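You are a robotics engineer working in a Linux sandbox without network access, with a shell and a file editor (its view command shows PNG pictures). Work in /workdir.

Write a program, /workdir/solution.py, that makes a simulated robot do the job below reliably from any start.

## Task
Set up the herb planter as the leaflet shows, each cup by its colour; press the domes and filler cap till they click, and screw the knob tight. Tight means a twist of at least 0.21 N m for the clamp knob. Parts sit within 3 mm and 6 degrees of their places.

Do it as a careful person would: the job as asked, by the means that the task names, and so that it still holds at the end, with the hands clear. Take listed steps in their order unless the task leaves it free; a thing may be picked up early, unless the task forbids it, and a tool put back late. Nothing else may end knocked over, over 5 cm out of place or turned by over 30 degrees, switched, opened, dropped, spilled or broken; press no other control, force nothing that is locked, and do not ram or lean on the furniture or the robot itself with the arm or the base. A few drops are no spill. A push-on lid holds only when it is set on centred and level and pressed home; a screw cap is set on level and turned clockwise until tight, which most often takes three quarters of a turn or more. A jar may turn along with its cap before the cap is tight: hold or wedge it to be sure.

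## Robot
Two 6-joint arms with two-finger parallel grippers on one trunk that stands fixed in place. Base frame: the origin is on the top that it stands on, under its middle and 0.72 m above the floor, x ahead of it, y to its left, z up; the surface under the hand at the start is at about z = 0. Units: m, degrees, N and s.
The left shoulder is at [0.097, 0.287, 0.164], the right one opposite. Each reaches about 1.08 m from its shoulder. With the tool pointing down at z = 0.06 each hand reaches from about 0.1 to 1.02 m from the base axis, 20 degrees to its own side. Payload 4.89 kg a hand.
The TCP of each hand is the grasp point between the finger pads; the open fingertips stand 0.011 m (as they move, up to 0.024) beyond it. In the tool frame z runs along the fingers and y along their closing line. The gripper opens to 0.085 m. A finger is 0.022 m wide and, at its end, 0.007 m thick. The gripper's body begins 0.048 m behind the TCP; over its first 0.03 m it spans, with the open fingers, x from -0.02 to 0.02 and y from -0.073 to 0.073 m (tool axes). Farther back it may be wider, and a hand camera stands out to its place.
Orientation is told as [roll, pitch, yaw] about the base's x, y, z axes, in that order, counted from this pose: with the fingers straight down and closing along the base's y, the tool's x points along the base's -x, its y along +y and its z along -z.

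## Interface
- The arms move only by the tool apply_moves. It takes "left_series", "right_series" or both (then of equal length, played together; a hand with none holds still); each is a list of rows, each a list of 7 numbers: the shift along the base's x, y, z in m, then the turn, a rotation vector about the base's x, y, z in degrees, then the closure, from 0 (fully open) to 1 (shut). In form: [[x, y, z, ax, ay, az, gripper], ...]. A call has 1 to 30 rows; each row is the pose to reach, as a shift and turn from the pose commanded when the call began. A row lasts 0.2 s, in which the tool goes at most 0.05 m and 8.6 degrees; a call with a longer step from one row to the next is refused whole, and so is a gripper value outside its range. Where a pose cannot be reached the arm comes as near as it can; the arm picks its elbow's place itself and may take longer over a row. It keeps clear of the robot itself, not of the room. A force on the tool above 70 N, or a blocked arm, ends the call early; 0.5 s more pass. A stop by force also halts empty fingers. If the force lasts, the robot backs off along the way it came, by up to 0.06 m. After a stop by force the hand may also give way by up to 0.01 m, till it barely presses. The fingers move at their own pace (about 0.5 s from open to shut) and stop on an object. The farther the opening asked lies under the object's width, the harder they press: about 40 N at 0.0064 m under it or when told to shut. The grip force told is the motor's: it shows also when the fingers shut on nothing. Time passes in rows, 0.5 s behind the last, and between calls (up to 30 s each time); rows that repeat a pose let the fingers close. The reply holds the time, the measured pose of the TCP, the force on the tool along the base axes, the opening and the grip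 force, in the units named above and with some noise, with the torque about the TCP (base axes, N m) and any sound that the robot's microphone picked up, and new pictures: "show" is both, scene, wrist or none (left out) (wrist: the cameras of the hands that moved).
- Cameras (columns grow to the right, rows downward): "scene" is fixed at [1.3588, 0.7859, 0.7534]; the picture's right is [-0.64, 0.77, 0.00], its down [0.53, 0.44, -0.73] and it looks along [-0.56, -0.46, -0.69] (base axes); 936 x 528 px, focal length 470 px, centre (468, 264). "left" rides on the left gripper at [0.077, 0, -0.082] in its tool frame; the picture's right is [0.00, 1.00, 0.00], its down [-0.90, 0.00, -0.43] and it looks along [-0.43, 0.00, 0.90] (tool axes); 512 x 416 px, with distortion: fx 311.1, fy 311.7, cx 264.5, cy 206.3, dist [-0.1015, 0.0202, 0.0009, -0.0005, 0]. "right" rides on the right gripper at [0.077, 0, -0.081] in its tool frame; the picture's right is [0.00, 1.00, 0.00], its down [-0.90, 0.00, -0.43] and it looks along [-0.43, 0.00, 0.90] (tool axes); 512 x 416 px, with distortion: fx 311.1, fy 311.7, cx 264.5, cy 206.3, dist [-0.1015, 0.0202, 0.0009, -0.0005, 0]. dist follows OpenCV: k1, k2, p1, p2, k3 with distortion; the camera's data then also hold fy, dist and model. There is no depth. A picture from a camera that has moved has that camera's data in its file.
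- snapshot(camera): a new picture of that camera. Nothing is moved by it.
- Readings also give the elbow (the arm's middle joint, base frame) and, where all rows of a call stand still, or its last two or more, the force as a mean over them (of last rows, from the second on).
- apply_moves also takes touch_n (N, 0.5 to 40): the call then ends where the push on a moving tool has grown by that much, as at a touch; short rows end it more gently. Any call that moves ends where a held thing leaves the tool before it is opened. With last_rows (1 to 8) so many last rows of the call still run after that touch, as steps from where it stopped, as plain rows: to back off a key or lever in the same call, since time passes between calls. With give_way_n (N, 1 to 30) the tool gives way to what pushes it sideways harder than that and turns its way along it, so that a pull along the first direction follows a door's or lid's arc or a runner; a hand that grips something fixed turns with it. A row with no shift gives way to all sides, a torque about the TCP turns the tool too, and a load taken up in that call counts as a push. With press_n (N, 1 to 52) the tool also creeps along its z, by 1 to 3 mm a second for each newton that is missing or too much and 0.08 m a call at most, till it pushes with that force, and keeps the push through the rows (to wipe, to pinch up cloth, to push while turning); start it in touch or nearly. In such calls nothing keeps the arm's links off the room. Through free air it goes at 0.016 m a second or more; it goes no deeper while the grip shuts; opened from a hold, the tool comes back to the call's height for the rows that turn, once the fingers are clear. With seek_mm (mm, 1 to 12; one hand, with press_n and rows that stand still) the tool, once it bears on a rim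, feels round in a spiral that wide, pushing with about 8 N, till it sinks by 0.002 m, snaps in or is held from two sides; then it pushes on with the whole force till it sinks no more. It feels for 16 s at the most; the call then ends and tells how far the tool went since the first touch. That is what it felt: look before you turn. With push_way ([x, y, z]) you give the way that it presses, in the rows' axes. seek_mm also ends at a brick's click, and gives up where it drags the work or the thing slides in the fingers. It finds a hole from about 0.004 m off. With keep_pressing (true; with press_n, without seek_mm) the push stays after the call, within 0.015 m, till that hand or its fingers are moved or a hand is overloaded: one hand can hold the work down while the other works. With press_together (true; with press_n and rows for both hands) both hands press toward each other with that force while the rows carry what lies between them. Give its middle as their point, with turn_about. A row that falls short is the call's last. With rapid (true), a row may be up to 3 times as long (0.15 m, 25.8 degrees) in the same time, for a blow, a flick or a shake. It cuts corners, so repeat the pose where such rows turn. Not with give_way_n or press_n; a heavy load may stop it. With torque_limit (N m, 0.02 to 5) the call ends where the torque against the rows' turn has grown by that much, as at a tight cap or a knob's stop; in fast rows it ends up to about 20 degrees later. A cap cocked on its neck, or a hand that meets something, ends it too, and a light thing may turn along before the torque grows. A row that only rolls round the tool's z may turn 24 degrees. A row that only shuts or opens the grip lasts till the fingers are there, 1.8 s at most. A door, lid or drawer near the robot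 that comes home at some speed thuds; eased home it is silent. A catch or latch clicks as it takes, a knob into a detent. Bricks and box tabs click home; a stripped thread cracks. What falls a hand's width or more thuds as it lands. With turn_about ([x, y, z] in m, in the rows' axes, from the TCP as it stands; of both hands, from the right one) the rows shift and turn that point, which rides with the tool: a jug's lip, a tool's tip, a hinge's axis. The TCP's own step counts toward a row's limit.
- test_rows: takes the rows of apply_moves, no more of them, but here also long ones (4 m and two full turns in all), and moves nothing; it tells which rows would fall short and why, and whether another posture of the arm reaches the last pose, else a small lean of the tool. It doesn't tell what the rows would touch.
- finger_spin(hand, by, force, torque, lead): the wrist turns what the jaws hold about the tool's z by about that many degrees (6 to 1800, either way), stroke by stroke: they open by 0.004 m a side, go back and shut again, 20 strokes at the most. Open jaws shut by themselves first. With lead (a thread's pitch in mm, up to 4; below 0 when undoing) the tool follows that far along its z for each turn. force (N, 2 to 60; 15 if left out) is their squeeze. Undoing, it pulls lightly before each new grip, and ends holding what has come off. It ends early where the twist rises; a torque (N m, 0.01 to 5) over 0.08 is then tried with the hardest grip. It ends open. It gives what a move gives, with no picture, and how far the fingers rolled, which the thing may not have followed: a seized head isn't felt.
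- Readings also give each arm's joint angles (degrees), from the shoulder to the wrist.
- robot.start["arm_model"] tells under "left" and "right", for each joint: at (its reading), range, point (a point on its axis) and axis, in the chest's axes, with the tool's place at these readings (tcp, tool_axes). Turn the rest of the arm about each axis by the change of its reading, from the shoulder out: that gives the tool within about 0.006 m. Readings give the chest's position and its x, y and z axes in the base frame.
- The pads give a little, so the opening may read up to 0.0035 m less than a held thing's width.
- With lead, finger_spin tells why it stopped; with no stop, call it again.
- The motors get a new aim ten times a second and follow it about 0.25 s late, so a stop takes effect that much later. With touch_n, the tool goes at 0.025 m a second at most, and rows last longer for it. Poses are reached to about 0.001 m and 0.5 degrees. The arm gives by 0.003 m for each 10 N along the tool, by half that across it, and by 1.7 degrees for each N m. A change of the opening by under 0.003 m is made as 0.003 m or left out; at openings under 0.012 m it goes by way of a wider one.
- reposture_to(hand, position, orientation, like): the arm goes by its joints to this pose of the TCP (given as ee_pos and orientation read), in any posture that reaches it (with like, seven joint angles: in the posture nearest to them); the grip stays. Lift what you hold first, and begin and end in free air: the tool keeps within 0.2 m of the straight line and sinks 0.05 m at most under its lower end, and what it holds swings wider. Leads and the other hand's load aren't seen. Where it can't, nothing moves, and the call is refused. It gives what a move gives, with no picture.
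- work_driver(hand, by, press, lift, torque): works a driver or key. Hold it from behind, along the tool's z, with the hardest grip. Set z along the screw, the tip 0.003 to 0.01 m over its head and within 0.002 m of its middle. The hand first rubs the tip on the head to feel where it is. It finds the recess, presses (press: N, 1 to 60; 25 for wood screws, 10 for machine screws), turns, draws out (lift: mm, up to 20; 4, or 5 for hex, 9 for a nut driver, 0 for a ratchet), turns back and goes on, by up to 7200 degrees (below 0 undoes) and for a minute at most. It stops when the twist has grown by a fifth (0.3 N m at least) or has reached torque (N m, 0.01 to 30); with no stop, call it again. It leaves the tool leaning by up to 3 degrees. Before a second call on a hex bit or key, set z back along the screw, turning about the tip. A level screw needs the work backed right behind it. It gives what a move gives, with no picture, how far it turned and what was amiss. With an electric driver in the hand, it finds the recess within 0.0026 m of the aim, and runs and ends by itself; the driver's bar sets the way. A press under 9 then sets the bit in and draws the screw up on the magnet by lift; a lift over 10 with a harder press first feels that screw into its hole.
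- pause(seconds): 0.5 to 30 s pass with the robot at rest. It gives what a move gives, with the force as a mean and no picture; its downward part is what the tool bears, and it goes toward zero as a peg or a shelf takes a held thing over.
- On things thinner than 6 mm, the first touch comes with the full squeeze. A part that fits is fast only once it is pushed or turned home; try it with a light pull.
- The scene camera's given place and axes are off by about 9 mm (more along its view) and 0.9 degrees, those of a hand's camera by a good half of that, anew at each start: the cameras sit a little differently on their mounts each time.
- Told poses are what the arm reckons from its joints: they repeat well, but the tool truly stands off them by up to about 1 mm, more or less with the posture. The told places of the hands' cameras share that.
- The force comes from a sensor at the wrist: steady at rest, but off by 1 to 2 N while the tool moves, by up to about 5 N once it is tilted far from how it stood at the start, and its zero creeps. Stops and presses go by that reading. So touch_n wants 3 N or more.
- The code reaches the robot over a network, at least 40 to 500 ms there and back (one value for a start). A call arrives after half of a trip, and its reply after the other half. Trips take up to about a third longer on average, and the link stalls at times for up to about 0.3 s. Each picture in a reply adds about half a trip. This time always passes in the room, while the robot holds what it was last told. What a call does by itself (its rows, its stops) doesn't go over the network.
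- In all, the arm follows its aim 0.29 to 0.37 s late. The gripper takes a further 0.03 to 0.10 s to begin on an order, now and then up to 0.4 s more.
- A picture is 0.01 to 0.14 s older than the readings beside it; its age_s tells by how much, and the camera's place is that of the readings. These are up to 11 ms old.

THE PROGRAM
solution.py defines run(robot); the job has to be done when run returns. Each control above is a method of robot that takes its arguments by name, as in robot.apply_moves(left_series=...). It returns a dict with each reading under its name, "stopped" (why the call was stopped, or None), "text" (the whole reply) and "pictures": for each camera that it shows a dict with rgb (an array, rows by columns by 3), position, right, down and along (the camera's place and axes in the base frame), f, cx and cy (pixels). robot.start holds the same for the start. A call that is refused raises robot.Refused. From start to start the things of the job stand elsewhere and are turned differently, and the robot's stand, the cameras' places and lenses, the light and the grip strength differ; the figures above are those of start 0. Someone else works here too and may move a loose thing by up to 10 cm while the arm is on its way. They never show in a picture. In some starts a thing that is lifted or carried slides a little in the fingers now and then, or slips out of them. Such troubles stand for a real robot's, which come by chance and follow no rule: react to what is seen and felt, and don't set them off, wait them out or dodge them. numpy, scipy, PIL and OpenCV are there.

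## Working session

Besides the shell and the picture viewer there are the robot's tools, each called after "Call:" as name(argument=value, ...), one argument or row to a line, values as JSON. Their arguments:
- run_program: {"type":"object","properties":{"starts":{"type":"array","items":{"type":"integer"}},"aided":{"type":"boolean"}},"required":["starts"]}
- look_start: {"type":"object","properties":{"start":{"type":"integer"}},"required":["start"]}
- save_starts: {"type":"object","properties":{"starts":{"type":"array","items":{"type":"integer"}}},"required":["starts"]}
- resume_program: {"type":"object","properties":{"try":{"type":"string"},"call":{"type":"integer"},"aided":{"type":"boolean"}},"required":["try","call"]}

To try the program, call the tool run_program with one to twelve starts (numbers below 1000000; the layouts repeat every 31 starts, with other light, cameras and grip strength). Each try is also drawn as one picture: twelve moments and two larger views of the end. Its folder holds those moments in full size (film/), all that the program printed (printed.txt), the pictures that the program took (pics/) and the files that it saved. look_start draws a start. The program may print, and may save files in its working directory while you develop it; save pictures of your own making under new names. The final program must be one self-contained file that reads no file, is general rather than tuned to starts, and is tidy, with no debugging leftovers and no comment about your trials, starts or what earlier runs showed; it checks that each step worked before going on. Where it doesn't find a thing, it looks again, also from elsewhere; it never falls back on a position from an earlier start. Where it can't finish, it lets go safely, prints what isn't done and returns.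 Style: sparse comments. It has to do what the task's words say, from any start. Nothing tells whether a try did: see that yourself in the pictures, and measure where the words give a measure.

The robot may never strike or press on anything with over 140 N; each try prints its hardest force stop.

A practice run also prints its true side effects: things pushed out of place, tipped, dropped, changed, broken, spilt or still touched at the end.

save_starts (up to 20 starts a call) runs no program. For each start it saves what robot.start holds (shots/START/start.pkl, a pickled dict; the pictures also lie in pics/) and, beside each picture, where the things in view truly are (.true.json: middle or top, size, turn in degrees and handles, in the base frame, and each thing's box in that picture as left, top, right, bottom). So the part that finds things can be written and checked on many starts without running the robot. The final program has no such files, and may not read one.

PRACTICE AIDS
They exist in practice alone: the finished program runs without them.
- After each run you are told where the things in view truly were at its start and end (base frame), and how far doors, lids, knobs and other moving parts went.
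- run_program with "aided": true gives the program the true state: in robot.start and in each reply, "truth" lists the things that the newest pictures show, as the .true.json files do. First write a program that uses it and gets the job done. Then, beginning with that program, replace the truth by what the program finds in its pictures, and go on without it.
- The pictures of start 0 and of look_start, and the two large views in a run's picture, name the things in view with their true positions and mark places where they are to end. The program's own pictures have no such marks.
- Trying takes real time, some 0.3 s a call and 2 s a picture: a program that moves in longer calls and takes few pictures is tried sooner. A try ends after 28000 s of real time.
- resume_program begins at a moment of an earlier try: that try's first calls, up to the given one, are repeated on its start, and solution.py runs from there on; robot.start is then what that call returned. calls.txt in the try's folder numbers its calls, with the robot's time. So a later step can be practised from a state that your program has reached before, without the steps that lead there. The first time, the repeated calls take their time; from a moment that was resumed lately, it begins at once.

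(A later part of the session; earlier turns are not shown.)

```bash
cd /workdir && ls && wc -l src/*.py
```

```text
005_start26_cal.npy
arm_model.pkl
ba.py
base.py
build.sh
dev.py
devrun.py
dims1.py
dims2.py
exp1.py
exp2.py
expbase.py
fm.py
lg.sh
lk.py
mont.py
mot.py
mounts.pkl
pics
pk.py
pl.py
runs
sh.sh
shots
solution.py
src
start0
sub.py
sv.py
sv2.py
t1.py
t2.py
t3.py
t4.py
tfind.py
tplan.py
undefined.py
v
zk.py
   192 src/a_geo.py
   134 src/b_shape.py
   106 src/c_parts.py
    85 src/d_fit.py
   179 src/e_arm.py
    42 src/f_see.py
   451 src/g_find.py
   351 src/h_plan.py
   620 src/i_job.py
  2160 total
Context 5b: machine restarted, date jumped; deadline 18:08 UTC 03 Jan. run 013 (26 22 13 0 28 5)
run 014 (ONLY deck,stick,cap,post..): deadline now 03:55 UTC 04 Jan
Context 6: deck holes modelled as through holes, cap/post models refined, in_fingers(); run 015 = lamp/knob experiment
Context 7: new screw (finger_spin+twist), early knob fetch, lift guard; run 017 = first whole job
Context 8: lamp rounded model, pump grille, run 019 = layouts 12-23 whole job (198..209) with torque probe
```

```bash
cd /workdir && cat src/i_job.py
```

```text
# ---------------------------------------------------------------- the job

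STEPS = [[Seat("pump", "tank", at(*PUMP_SEAT), 11, drop=3, peek=(0, 0, 80), feel=5)],
         [Seat("deck", "tank", at(0, 0, DECK_SEAT), 10, peek=(0, 0, 116), feel=8)],
         [Seat(colour, "deck", at(*hole, DECK_THICK - 40.3), 40.3, 16, 4) for colour, hole in CUP_HOLES.items()],
         [Seat("pellet", colour, at(0, 0, 6.5), 50, 46, 12) for colour in CUP_HOLES],
         [Seat("dome", colour, at(0, 0, 49.5), 20, 8, clicks=True) for colour in CUP_HOLES],
         [Seat("stick", "deck", at(*STICK_HOLE, DECK_THICK - 49.7), 49.7, 53, 8),
          Seat("cap", "deck", at(*FILLER_HOLE, DECK_THICK - 9.4), 9.4, 8, 1.5, clicks=True)],
         [Seat("post", "tank", at(*SOCKET), 40, drop=25, peek=(0, -38, 55), feel=4)],
         [Seat("lamp", "post", at(0, 0, 170), 30, drop=5, peek=(0, -45, 20))],
         [Seat("knob", "post", at(0, 0, 188), 12, drop=7.4, peek=(0, 0, 48))]]
SEATS = sum(STEPS, [])
# Bearing and radius from the shoulder, the hand's spin and its outward lean.
SURVEY = [(10, 0.58, 0, 0), (28, 0.67, 10, 6), (12, 0.76, 55, 0), (20, 0.82, 165, -30), (8, 0.86, 155, -25),
          (4, 0.70, 160, 15), (-14, 0.76, 105, 0), (-18, 0.58, 150, 20), (-45, 0.62, 120, 0), (-72, 0.45, 60, -10),
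          (-52, 0.38, -20, -15), (-26, 0.50, 0, -15), (-12, 0.58, -70, -10), (-2, 0.78, -10, 0)]
PECKS = np.vstack([0 * X, circle(1.3, 0, n=5)[[0, 2, 4, 1, 3]], circle(2.5, 0, n=7)[[0, 3, 6, 2, 5, 1, 4]]])
LADEN_POST = at(*SOCKET) @ Pose(0.02 * Z, turn(0.72 * X)) @ Pose(-0.02 * Z)
TOUCH, THREAD, TIGHT = 5, 1.5, 0.29


class Mishap(Exception):
    """A step went wrong in a way that another try may mend."""


class NoWay(Mishap):
    """The arm finds no free way to do a step."""


class Slip(Mishap):
    """The held thing has left the fingers."""


class Job:
    def __init__(self, robot):
        self.robot, self.hand = robot, Hand(robot, "left")
        self.world = World(self.hand.arm.base)
        self.planner = Planner(self.world, self.hand.arm)
        self.mount = self.grey = self.leaflet_place = None
        self.held = self.grip = self.part = self.tries = None
        self.detours = itertools.cycle(np.array([(6, -0.03, -25, 0), (-6, -0.02, 15, 0), (0, 0, 0, 0)]))

    # ------------------------------------------------------------ moving

    @property
    def span(self):
        return self.grip.width if self.held else self.hand.aperture

    def move(self, poses, touch=None, **options):
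        """Plays poses; tells whether a touch ended them, and raises if anything else did."""
        stopped = self.hand.follow(poses, **options, **({"touch_n": touch} if touch else {}))
        if stopped: note("stopped", stopped[:110] if "as much as was asked" not in stopped else "touch")  # dev
        self.check_grip(stopped)
        if stopped and "blocked" in stopped:
            self.planner.blocked.append(self.hand.joints)
        if stopped and not (touch and "as much as was asked" in stopped):
            raise Mishap("the hand was stopped")
        return bool(stopped)

    def check_grip(self, stopped=None):
        if self.held and ("left the tool" in (stopped or "") or not self.hand.holds(self.grip.width)):
            (thing, hold), self.held = self.held, None
            thing.pose, thing.score = self.hand.pose @ hold, 0
            raise Slip(f"the {thing.name} slipped out")

    def line(self, goal, step=0.02, rest=0, touch=None):
        return self.move(between(self.hand.pose, goal, step) + [goal] * rest, touch)

    def settle(self, goal, points=(0, 0, 0), within=0.4 * MM):
        """Corrects the pose till points that ride with the tool are where they should be."""
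        for _ in range(4):
            self.line(goal, rest=1)
            here = self.hand.pose
            if spread(here(points), goal(points)).max() < within and np.linalg.norm(turn_of(here.R @ goal.R.T)) < 0.5:
                break

    def travel(self, goal):
        start = self.hand.pose

        def path(a, b):
            return self.planner.path(a, b, self.span, self.held, self.hand.joints)

        poses = path(start, goal)
        for bearing, radius in ((0, 0.7), (-15, 0.65), (-35, 0.55), (10, 0.7)):
            if poses is None:
                spin = wrap(start.toward(goal, 0.5).yaw - 180 - bearing).clip(-150, 150)
                via = self.planner.aloft(bearing, radius, spin)
                legs = path(start, via), path(via, goal)
                poses = legs[0] + legs[1] if all(legs) else None
                note("via", bearing, poses is not None)  # dev
        if poses is None:
            raise NoWay()
        self.move(poses + [goal])

    # ------------------------------------------------------------ looking

    def picture(self):
        view = View(self.robot.snapshot(camera="left")["pictures"]["left"], self.mount, self.grey)
        view.cover(fingers(self.hand.width).silhouette(view, self.hand.pose), 4)
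        if self.held:
            self.check_hold(view)
            view.cover(self.held[0].shape.silhouette(view, self.held[0].pose), 3)
        return view

    def look(self):
        view = self.picture()
        self.world.hide_leaflet(view)
        return view

    def go_to_see(self, point, distance, views=(), near=None, eyes=()):
        eyes = [view.pose.p for view in views] + list(eyes)
        near = self.hand.joints if near is None else near
        for share in (1, 1.2, 0.85, 1.45):
            pose = self.planner.viewpoint(point, share * distance, self.span, near, eyes, self.held)
            if pose:
                return self.travel(pose)
        raise NoWay()

    def look_round(self, point, distance, count):
        views = []
        for _ in range(count):
            self.go_to_see(point, distance, views)
            views.append(self.look())
        return views

    def survey(self):
        """Clears the right arm away, looks over the whole table, calibrates the camera and finds everything."""
        hand, right, world = self.hand, Hand(self.robot, "right"), self.world
        self.line(Pose([*hand.pose.p[:2], 0.36], hand.pose.R), 0.04)
        raised = right.pose.shifted(0.05 * Z)
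        right.follow(between(right.pose, raised) + between(raised, Pose(right.arm.base + [0.29, 0.02, 0.24], DOWN)))
        shots = []
        for goal in (self.planner.aloft(*place) for place in SURVEY):
            ends = hand.joints, hand.arm.inverse(goal.p, goal.R)[0]
            p, R, _, _ = hand.arm.forward(np.linspace(*ends, int(len(between(hand.pose, goal)) * 1.15) + 2))
            self.move([Pose(*pose) for pose in zip(p[1:], R[1:])] + [goal])
            shots.append((self.robot.snapshot(camera="left")["pictures"]["left"], hand.pose))

        def seen():
            views = [View(picture, self.mount, self.grey) for picture, _ in shots]
            for view, (_, pose) in zip(views, shots):
                view.cover(fingers(FULL_OPENING).silhouette(view, pose), 4 if self.mount else 30)
            return views

        self.mount = calibrate(seen())
        self.grey = table_grey(seen())
        views = seen()
        world.map_table(views)
        world.complete(views, ["tank", "tray"])
        correction = Pose(world.height_error(views) * CAMERA.R[2])
        self.mount = self.mount @ correction
        for view in views:
            view.pose = view.pose @ correction
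        world.things = [world.refine(thing.kind, thing.pose, views, [thing]) for thing in world.things]
        world.complete(views, KINDS)
        if not world.all("leaflet"):
            self.look_for("leaflet")
        for leaflet in world.all("leaflet"):
            if leaflet.score < 0.45:
                self.see_leaflet(leaflet)
        note("mount", self.mount.p / MM, [(t.name, round(float(t.score), 2)) for t in world.things if t.score < 0.5], len(world.things))  # dev

    def look_for(self, name, around=None):
        """Searches for a missing thing: first about a place, then over the whole table."""
        world, kind, views = self.world, KINDS[name], []
        if around is not None:
            point = with_height(around[:2], world.ground(around[:2]))
            views = self.look_round(point, 0.4, 3)
            found = name == "post" and world.post_in_holder(views) or world.search(kind, views, point, 0.3)
            note("look_for", name, [(t.middle, t.score) for t in found])  # dev
            if found and found[0].score > 0.42:
                world.things += found
                return
        for goal in (self.planner.aloft(*place) for place in SURVEY + next(self.detours)):
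            if self.planner.room(goal.p, goal.R, self.hand.aperture) > 0.01:
                self.travel(goal)
                views.append(self.look())
        self.check_large(views, with_height(world.centre, 0), 1)
        for thing in world.loose():
            if not world.track(thing, views) or thing.score < 0.5 and thing.name == name:
                world.things.remove(thing)
        world.complete(views, KINDS)

    def check_large(self, views, point, radius):
        """Follows the planter and the post, should they have been moved."""
        for thing in [self.world.anchor()] + [t for t in self.world.all("post") if not t.home]:
            if thing and thing.shape.distance(thing.pose.local(point)) < radius and self.world.well_seen(thing, views):
                self.world.track(thing, views)

    def check_around(self, point):
        """Finds anew whatever lies about a place."""
        views = self.look_round(point, 0.36, 3)
        self.check_large(views, point, 0.25)
        for thing in self.world.loose():
            if spread(thing.middle, point) < 0.18 and self.world.well_seen(thing, views):
                self.world.track(thing, views)

    # ------------------------------------------------------------ picking up

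    def choose(self, seat):
        """The loose part of this kind that is nearest to the arm."""
        def candidates():
            return [thing for thing in self.world.loose() if thing.name == seat.part]

        for lost in [thing for thing in candidates() if thing.score == 0]:
            self.world.things.remove(lost)
            self.look_for(lost.name, lost.middle)
        if not (candidates() and self.world.one("tank")):
            self.look_for(seat.part)
        if not (candidates() and self.world.one("tank")):
            raise Mishap(f"the {seat.part} or the tank isn't to be seen")
        return min(candidates(), key=lambda thing: spread(thing.middle, self.world.base) + thing.failures)

    def sight(self, thing, views):
        """Takes another picture of a thing and fits it anew; returns the pictures that still hold."""
        before, views = thing.middle, views[-2:] + [self.look()]
        if not self.world.track(thing, views):
            thing.score = 0
            raise Mishap(f"the {thing.name} is gone")
        note("sight", thing.name, (thing.middle - before) / MM, f"tilt {thing.pose.tilt:.0f} score {thing.score:.2f}")  # dev
        return views if np.linalg.norm(thing.middle - before) < 0.012 else views[-1:]

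    def pick(self, thing, seat):
        hand, planner = self.hand, self.planner
        grip = planner.grip(thing, seat, hand.joints)
        hover = grip and grip.tool @ Pose(-HOVER * Z)
        hand.aim_at(FULL_OPENING)
        hint = {"near": hand.arm.inverse(hover.p, hover.R)[0], "eyes": [hover(CAMERA.p)]} if grip else {}
        self.go_to_see(thing.middle, 0.3, **hint)
        views = self.sight(thing, [])
        self.check_large(views, thing.middle, 0.2)
        for _ in range(4):
            if not planner.can_do(thing, seat):
                raise NoWay()
            grip = planner.grip(thing, seat, hand.joints)
            hover = grip.tool @ Pose(-HOVER * Z)
            if len(views) > 1 and np.linalg.norm(hover.p - hand.pose.p) < 0.03 and len(between(hand.pose, hover)) < 5:
                break
            hand.aim_at(max(grip.opening, 0.06))
            self.travel(hover)
            views = self.sight(thing, views)
        else:
            raise Mishap(f"the {thing.name} can't be made out")
        hand.aim_at(grip.opening)
        self.settle(hover, within=0.8 * MM)
        if self.line(grip.tool, 0.01, touch=TOUCH):
            if np.linalg.norm(hand.pose.p - grip.tool.p) > 0.004:
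                self.line(hover, 0.012)
                thing.missed.append(grip.tool.R)
                self.check_around(thing.middle)
                raise Mishap(f"something is in the way of the {thing.name}")
        if np.linalg.norm(hand.pose.p - grip.tool.p) > 0.0012:
            self.line(grip.tool, rest=1, touch=TOUCH)
        hand.open_to(grip.width - 0.004 if thing.shape.clear else 0)
        note("grip", thing.name, f"tilt {angle_between(grip.tool.axis, -Z):.0f} direct {grip.direct} w {hand.width / MM:.1f}/{grip.width / MM:.1f}", (hand.pose.p - grip.tool.p) / MM, hand.read("force"), hand.read("gripper_force"))  # dev
        if not (hand.holds(grip.width) and -0.006 < hand.width - grip.width < 0.002):
            thing.missed.append(grip.tool.R)
            if not hand.holds(0.004) and thing.score < 0.6:
                self.world.mirages.append(Thing(thing.kind, thing.pose))
                thing.score = 0
            raise Mishap(f"the {thing.name} isn't gripped well")
        self.grip, self.held = grip, (thing, grip.tool.inv @ thing.kind.plain(thing.pose))
        slid = hand.pose.local(grip.tool.p) * [1, 0, 1]
        self.held = thing, Pose(slid) @ self.held[1]
        if self.lift(LIFT * Z):
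            raise Mishap(f"the {thing.name} is stuck")

    def lift(self, way):
        """Lifts the held thing; where it turns out to be fast in the planter, it is let go. Tells whether it was."""
        start, thing, tank = self.hand.pose, self.held[0], self.world.one("tank")
        near = tank.shape.distance(tank.pose.local(with_height(start.p[:2], 0.03))) < 0.02
        stuck = self.line(start.shifted(way), 0.012, touch=4 if near else None)
        if stuck:
            self.line(start)
            self.release()
        return stuck

    def check_hold(self, view):
        (thing, hold), tool = self.held, self.hand.pose
        found = in_fingers(view, thing.kind, tool, tool @ hold, tool(self.grip.tool.local(self.grip.point)))
        thing.pose, thing.score, self.held = found.pose, found.score, (thing, tool.inv @ found.pose)

    # ------------------------------------------------------------ putting down

    def release(self):
        if self.held:
            (thing, hold), self.held = self.held, None
            thing.pose = self.hand.pose @ hold
        self.hand.open_to(self.grip.width + 0.009)
        here = self.hand.pose
        ways = [0.06 * unit(Z - share * here.axis) for share in (9, 1, 0)]
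        rooms = [self.planner.room(here.p + way, here.R, self.hand.aperture)[0] for way in ways]
        self.line(here.shifted(ways[int(np.argmax(np.minimum(rooms, 0.002)))]), 0.012)

    def set_aside(self):
< truncated lines 299-329 >
...in one picture; tells whether that is where it was."""
        thing, hold = self.held
        found = self.world.fix_host(seat, [self.picture()])
        if angle_between(self.held[1].axis, hold.axis) > 8 or np.linalg.norm(self.held[1].p - hold.p) > 0.008:
            self.grip.direct = angle_between(self.held[1].axis, -Z) < seat.pitch + 10
            raise Mishap(f"the {thing.name} has slid in the fingers")
        return found

    def insert(self, seat):
        thing, hold = self.held
        tool = self.planner.placing(thing, hold, self.grip.width, seat, self.hand.joints, -0.002)
        if tool is None:
            return self.set_aside()
        self.travel(tool.shifted(seat.depth * Z + self.planner.goal(seat).R @ seat.peek))
        if not self.aim(seat):
            self.back_off()
            self.world.track(self.world.anchor(), self.look_round(self.world.anchor().middle, 0.42, 2))
            raise Mishap("the planter isn't where it was")
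        self.hand.sounds.clear()
        with contextlib.suppress(Slip):
            self.line(self.aimed(seat).shifted((seat.depth + 0.022) * Z))
            self.line(self.aimed(seat).shifted((seat.depth + 0.007) * Z), 0.005, rest=1, touch=TOUCH)
            if thing.name != "post":
                self.aim(seat)
            self.lower(seat)
            if thing.name == "knob":
                self.screw()
                thing.home = True
        self.release()
        if thing.name != "knob":
            self.confirm(thing, seat)

    def lower(self, seat):
        """Lowers the held part into its seat; where it meets the rim, it is lifted and tried a little to the side."""
        hand, tool, height = self.hand, self.aimed(seat), seat.depth + 0.003
        corners = self.held[0].shape.corners
        for offset in PECKS:
            self.settle(tool.shifted(offset + height * Z), self.held[1](corners[corners[:, 2] < 0.002]))
            top = hand.pose
            depths = np.r_[np.arange(1, 25) * MM, np.arange(0.027, 0.08, 0.003)]
            self.move([top.shifted(-depth * Z) for depth in depths[depths < height + 0.003]], touch=3.5)
            left = self.height_left(seat)
            note("down", seat.part, f"left {left / MM:.1f}", ((hand.pose @ self.held[1]).p - self.planner.goal(seat).p)[:2] / MM, hand.read("force"), hand.read("moment") * 100, hand.read("gripper_force"))  # dev
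            if seat.feel and left > seat.depth - 0.003 and not offset.any():
                self.check_grip(hand.follow([hand.pose] * 2, press_n=seat.feel, seek_mm=4))
                left = self.height_left(seat)
                note("seek", f"left {left / MM:.1f}", ((hand.pose @ self.held[1]).p - self.planner.goal(seat).p)[:2] / MM, hand.read("force"), hand.read("moment") * 100, hand.said)  # dev
            if left < seat.drop + 0.003:
                return
            height = left + 0.004
            self.line(hand.pose.shifted(0.004 * Z))
        raise Mishap(f"the {seat.part} doesn't go in")

    def press_home(self, thing, seat):
        """Presses on top of a part with the shut fingers till it clicks; tells whether they met it."""
        hand, top = self.hand, thing.shape.corners[:, 2].max()
        tool = self.planner.placing(thing, Pose((top + fingertip(0)) * Z, DOWN).inv, 0, seat, hand.joints, -0.002)
        if tool is None:
            raise NoWay()
        hand.open_to(0)
        self.travel(tool.shifted(0.025 * Z))
        self.settle(tool.shifted(0.012 * Z), within=0.8 * MM)
        met = self.line(hand.pose.shifted(-0.017 * Z), 0.002, touch=4)
        note("top", f"left {(hand.pose.p - tool.p) / MM}", hand.read("force"))  # dev
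        for force in (30, 42, 52):
            if met and not hand.clicked:
                self.move([hand.pose] * 8, press_n=force)
                note("press", force, f"left {(hand.pose.p - tool.p) / MM}", hand.said, hand.read("force"))  # dev
        self.line(hand.pose.shifted(0.04 * Z), 0.01)
        hand.aim_at(FULL_OPENING)
        return met

    def twist(self, **options):
        """Turns the knob slowly clockwise; tells whether that took the twist of a tight knob."""
        start, centre = self.hand.pose, (self.hand.pose @ self.held[1]).p
        poses = [Pose(centre, about_z(-angle)) @ Pose(-centre) @ start for angle in np.linspace(0.5, 15, 30)]
        stopped = self.hand.follow(poses, torque_limit=TIGHT, **options)
        note("twist", options, f"{wrap(self.hand.pose.yaw - start.yaw):.1f}", self.hand.read("moment") * 100, self.hand.read("force"), stopped)  # dev
        return "torque grew" in (stopped or "")

    def screw(self):
        """Spins the knob down its thread and twists it tight; one that jams early is taken off again."""
        hand, turned = self.hand, 0
        for _ in range(8):
            reply = hand.call("finger_spin", hand="left", by=540, force=20, torque=TIGHT / 2, lead=THREAD)
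            turned += reply["fingers rolled"]
            hand.open_to(0)
            note("spin", turned, f"left {self.height_left(SEATS[-1]) / MM:.1f} q {hand.joints[5]:.0f} w {hand.width / MM:.1f}", hand.read("moment") * 100, hand.read("force"), reply["stopped"])  # dev
            self.check_grip()
            if reply["stopped"] and (self.twist() or abs(hand.read("moment")[2]) > TIGHT / 2 and self.regrip_and_twist()):
                if turned > 1500:
                    return
                break
            if turned > 2900:
                break
        reply = hand.call("finger_spin", hand="left", by=-1800, force=20, lead=-THREAD)
        note("undo", hand.said)  # dev
        raise Mishap("the knob doesn't run on its thread")

    def regrip_and_twist(self):
        """Twists again while pressing down, which keeps the planter from turning along."""
        self.hand.open_to(self.grip.width + 0.009)
        self.hand.open_to(0)
        return self.twist(press_n=25)

    def shows_seated(self, thing, seat, views):
        """Whether the pictures show a part on its seat; it is then taken to be there."""
        goal, before = self.planner.goal(seat), thing.pose
        thing.pose = Pose(goal.p, max((goal.R @ spin for spin in thing.kind.spins),
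                                      key=lambda R: np.trace(R.T @ before.R)))
        pose, score = self.world.refit(thing, views, [1.5, 1.5, 1.5, 2, 2, 2 * bool(thing.kind.period)])
        distance, angle = apart(thing.kind, pose, thing.pose)
        note("confirm", thing.name, (pose(thing.shape.middle) - thing.middle) / MM, f"tilt {pose.tilt:.1f} yaw {wrap(pose.yaw - thing.pose.yaw):.1f} {score:.2f}")  # dev
        seated = score > 0.3 and distance < (0.008 if "post" in (seat.part, seat.host) else 0.003) and angle < 6
        thing.pose = goal if seated else before
        return seated

    def confirm(self, thing, seat):
        """Checks that a part has stayed on its seat, and presses it home if it has to click."""
        views = [self.picture()]
        if not self.shows_seated(thing, seat, views) and not self.hand.clicked:
            self.hand.aim_at(FULL_OPENING)
            views = self.look_round(thing.middle, 0.26, 2)
            self.world.fix_host(seat, views)
            if not self.shows_seated(thing, seat, views):
                thing.score *= self.world.track(thing, views)
                raise Mishap(f"the {thing.name} isn't on its seat")
        if seat.clicks and not self.hand.clicked:
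            thing.score *= self.press_home(thing, seat)
            if not self.hand.clicked:
                raise Mishap(f"the {thing.name} doesn't click")
        thing.home = True
        if thing.name == "deck":
            thing.kind = SEATED_DECK
        if thing.name == "lamp":  # Its weight tips the post to the end of its play.
            self.world.one("post").pose = self.world.one("tank").pose @ LADEN_POST
            thing.pose = self.planner.goal(seat)

    # ------------------------------------------------------------ the leaflet

    def shift_leaflet(self, leaflet, goal):
        """Pinches the leaflet's top edge and carries it, just off the table, to a pose."""
        hand = self.hand
        self.see_leaflet(leaflet)
        grip = self.planner.leaflet_grip(leaflet, goal)
        if grip is None:
            raise Mishap("the leaflet is out of reach")
        hand.aim_at(0.035)
        self.travel(leaflet.pose @ grip @ Pose(-LIFT * Z))
        if self.line(leaflet.pose @ grip, 0.01, touch=3):
            raise Mishap("the leaflet isn't where it was seen")
        hand.open_to(0)
        note("leaflet grip", hand.width, hand.read("force"), hand.read("moment"))  # dev
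        if hand.width > 0.001:
            motion = goal @ leaflet.pose.inv
            start = hand.pose
            end, up = motion @ start, 0.006 * Z
            self.move(between(start, start.shifted(up)) + between(start.shifted(up), end.shifted(up), 0.008))
            note("leaflet carried", hand.width, hand.read("force"), hand.read("moment"))  # dev
            self.line(end, rest=1)
            leaflet.pose = goal
        hand.open_to(0.035)
        self.line(hand.pose @ Pose(-LIFT * Z), 0.012)
        self.see_leaflet(leaflet)

    def see_leaflet(self, leaflet):
        views = []
        self.hand.aim_at(FULL_OPENING)
        for _ in range(2):
            self.go_to_see(leaflet.pose([0, 0.03, 0.14]), 0.38, views)
            views.append(self.picture())
        before = leaflet.pose  # dev
        found = self.world.track(leaflet, views)
        note("leaflet", found, (leaflet.pose.p - before.p) / MM, leaflet.pose.yaw - before.yaw, leaflet.score)  # dev

    def move_leaflet(self, leaflet, goals):
        """Brings the leaflet to the first goal in reach; where it stands too near the shoulder, that may brush it."""
        planner, self.leaflet_place = self.planner, self.leaflet_place or leaflet.pose
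        for margin, goal in itertools.product((0, -0.008, -0.016), goals):
            planner.leaflet_margin = margin
            if planner.leaflet_grip(leaflet, goal):
                note("move_leaflet", margin, leaflet.pose.local(goal.p) / MM)  # dev
                self.shift_leaflet(leaflet, goal)
                planner.leaflet_margin = 0
                return
        planner.leaflet_margin = -0.008

    def restore_leaflet(self):
        leaflet, place = self.world.one("leaflet"), self.leaflet_place
        for limit in (0.03, 0.039, 0.042) if place else ():
            distance, angle = apart(leaflet.kind, leaflet.pose, place)
            note("restore", f"{distance / MM:.0f} {angle:.1f}")  # dev
            if distance < limit and angle < 12:
                return
            ways = [0 * X] + [far * unit(d) for far in (0.012, 0.024) for d in (Y, Y + X, X, Y - X)]
            goals = [place @ Pose(way) for way in ways]
            self.move_leaflet(leaflet, [goal for goal in goals if self.planner.leaflet_fits(leaflet, goal)])

    # ------------------------------------------------------------ the steps

    def make_way(self, seat):
        """Moves the leaflet or a loose part away, where that bars the part that is to come next."""
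        seats = {other.part: other for other in SEATS[::-1] + [seat]}
        obstacle = self.planner.obstacle(self.part, seat)
        note("make_way", obstacle and obstacle.name)  # dev
        if obstacle and obstacle.name == "leaflet":
            jobs = [(thing, seats[thing.name]) for thing in self.world.loose()]
            self.move_leaflet(obstacle, self.planner.leaflet_goals(obstacle, jobs))
        elif obstacle:
            self.pick(obstacle, seats[obstacle.name])
            self.set_aside()

    def back_off(self):
        """Lifts the hand out of whatever it has met."""
        if not self.held and self.hand.read("gripper_force") > 1:
            self.hand.open_to(min(self.hand.width + 0.016, FULL_OPENING))
        here = self.hand.pose
        ways = [0.05 * Z, -0.05 * here.axis] if self.held else [-0.05 * here.axis, 0.05 * Z]
        for way in ways:
            if not np.isnan(self.hand.arm.inverse(here.p + way, here.R)).any():
                return self.lift(way) if self.held else self.line(here.shifted(way), 0.012)

    def attempt(self, action, *arguments):
        """Runs an action; returns the mishap that ended it, if one did."""
        try:
            action(*arguments)
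        except Exception as mishap:  # Also a refused call or a fit that breaks down: the next try starts afresh.
            note("MISHAP", action.__name__, type(mishap).__name__, mishap, "" if isinstance(mishap, Mishap) else traceback.format_exc())  # dev
            return mishap
        return None

    def advance(self, seat, early):
        """Takes a part one move on: to its seat or, if it is too early or the hold is poor, to a better place."""
        if not self.held:
            self.part, self.tries = self.choose(seat), 0
            self.pick(self.part, seat)
        self.tries += 1
        if self.held[0] is self.part and self.grip.direct and self.tries <= 3 and not early:
            self.insert(seat)
        else:
            self.set_aside()

    def do(self, seat, early=False):
        """Brings one part home or, early, within easy reach; tells whether that worked."""
        self.part = None
        for _ in range(4 if early else 9):
            if early and not self.held and self.planner.handy(seat):
                return True
            mishap = self.attempt(self.advance, seat, early)
            if self.part and self.part.home:
                return True
            if mishap:
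                if self.part:
                    self.part.failures += 1
                self.attempt(self.back_off)
                if isinstance(mishap, NoWay) and self.part and not self.held:
                    self.attempt(self.make_way, seat)
        self.let_go()
        return False

    def let_go(self):
        for _ in range(3):
            if self.held:
                self.attempt(self.set_aside)
        if self.held:
            self.attempt(self.line, self.hand.pose.shifted(-self.hand.pose.p[2] * Z), 0.005, 0, TOUCH)
            self.attempt(self.release)

    def finish(self):
        """Puts the leaflet back and lifts the hand clear."""
        for _ in range(3):
            if not self.attempt(self.restore_leaflet):
                break
            self.attempt(self.back_off)
        self.attempt(self.travel, self.planner.aloft(-15, 0.5))


def run(robot):
    job, left = Job(robot), list(SEATS)
    if job.attempt(job.survey) and job.attempt(job.survey):
        return print("Nothing is done: the table can't be made out.")
    for step in STEPS:
        if step[0].part == "post":
            for seat in SEATS[:-3:-1]:
                job.do(seat, early=True)
        for seat in 2 * step:
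            if seat in left and job.do(seat):
                left.remove(seat)
        if set(step) & set(left):
            break
    job.finish()
    print("Not done: " + ", ".join(seat.part for seat in left) if left else "Done.")
```

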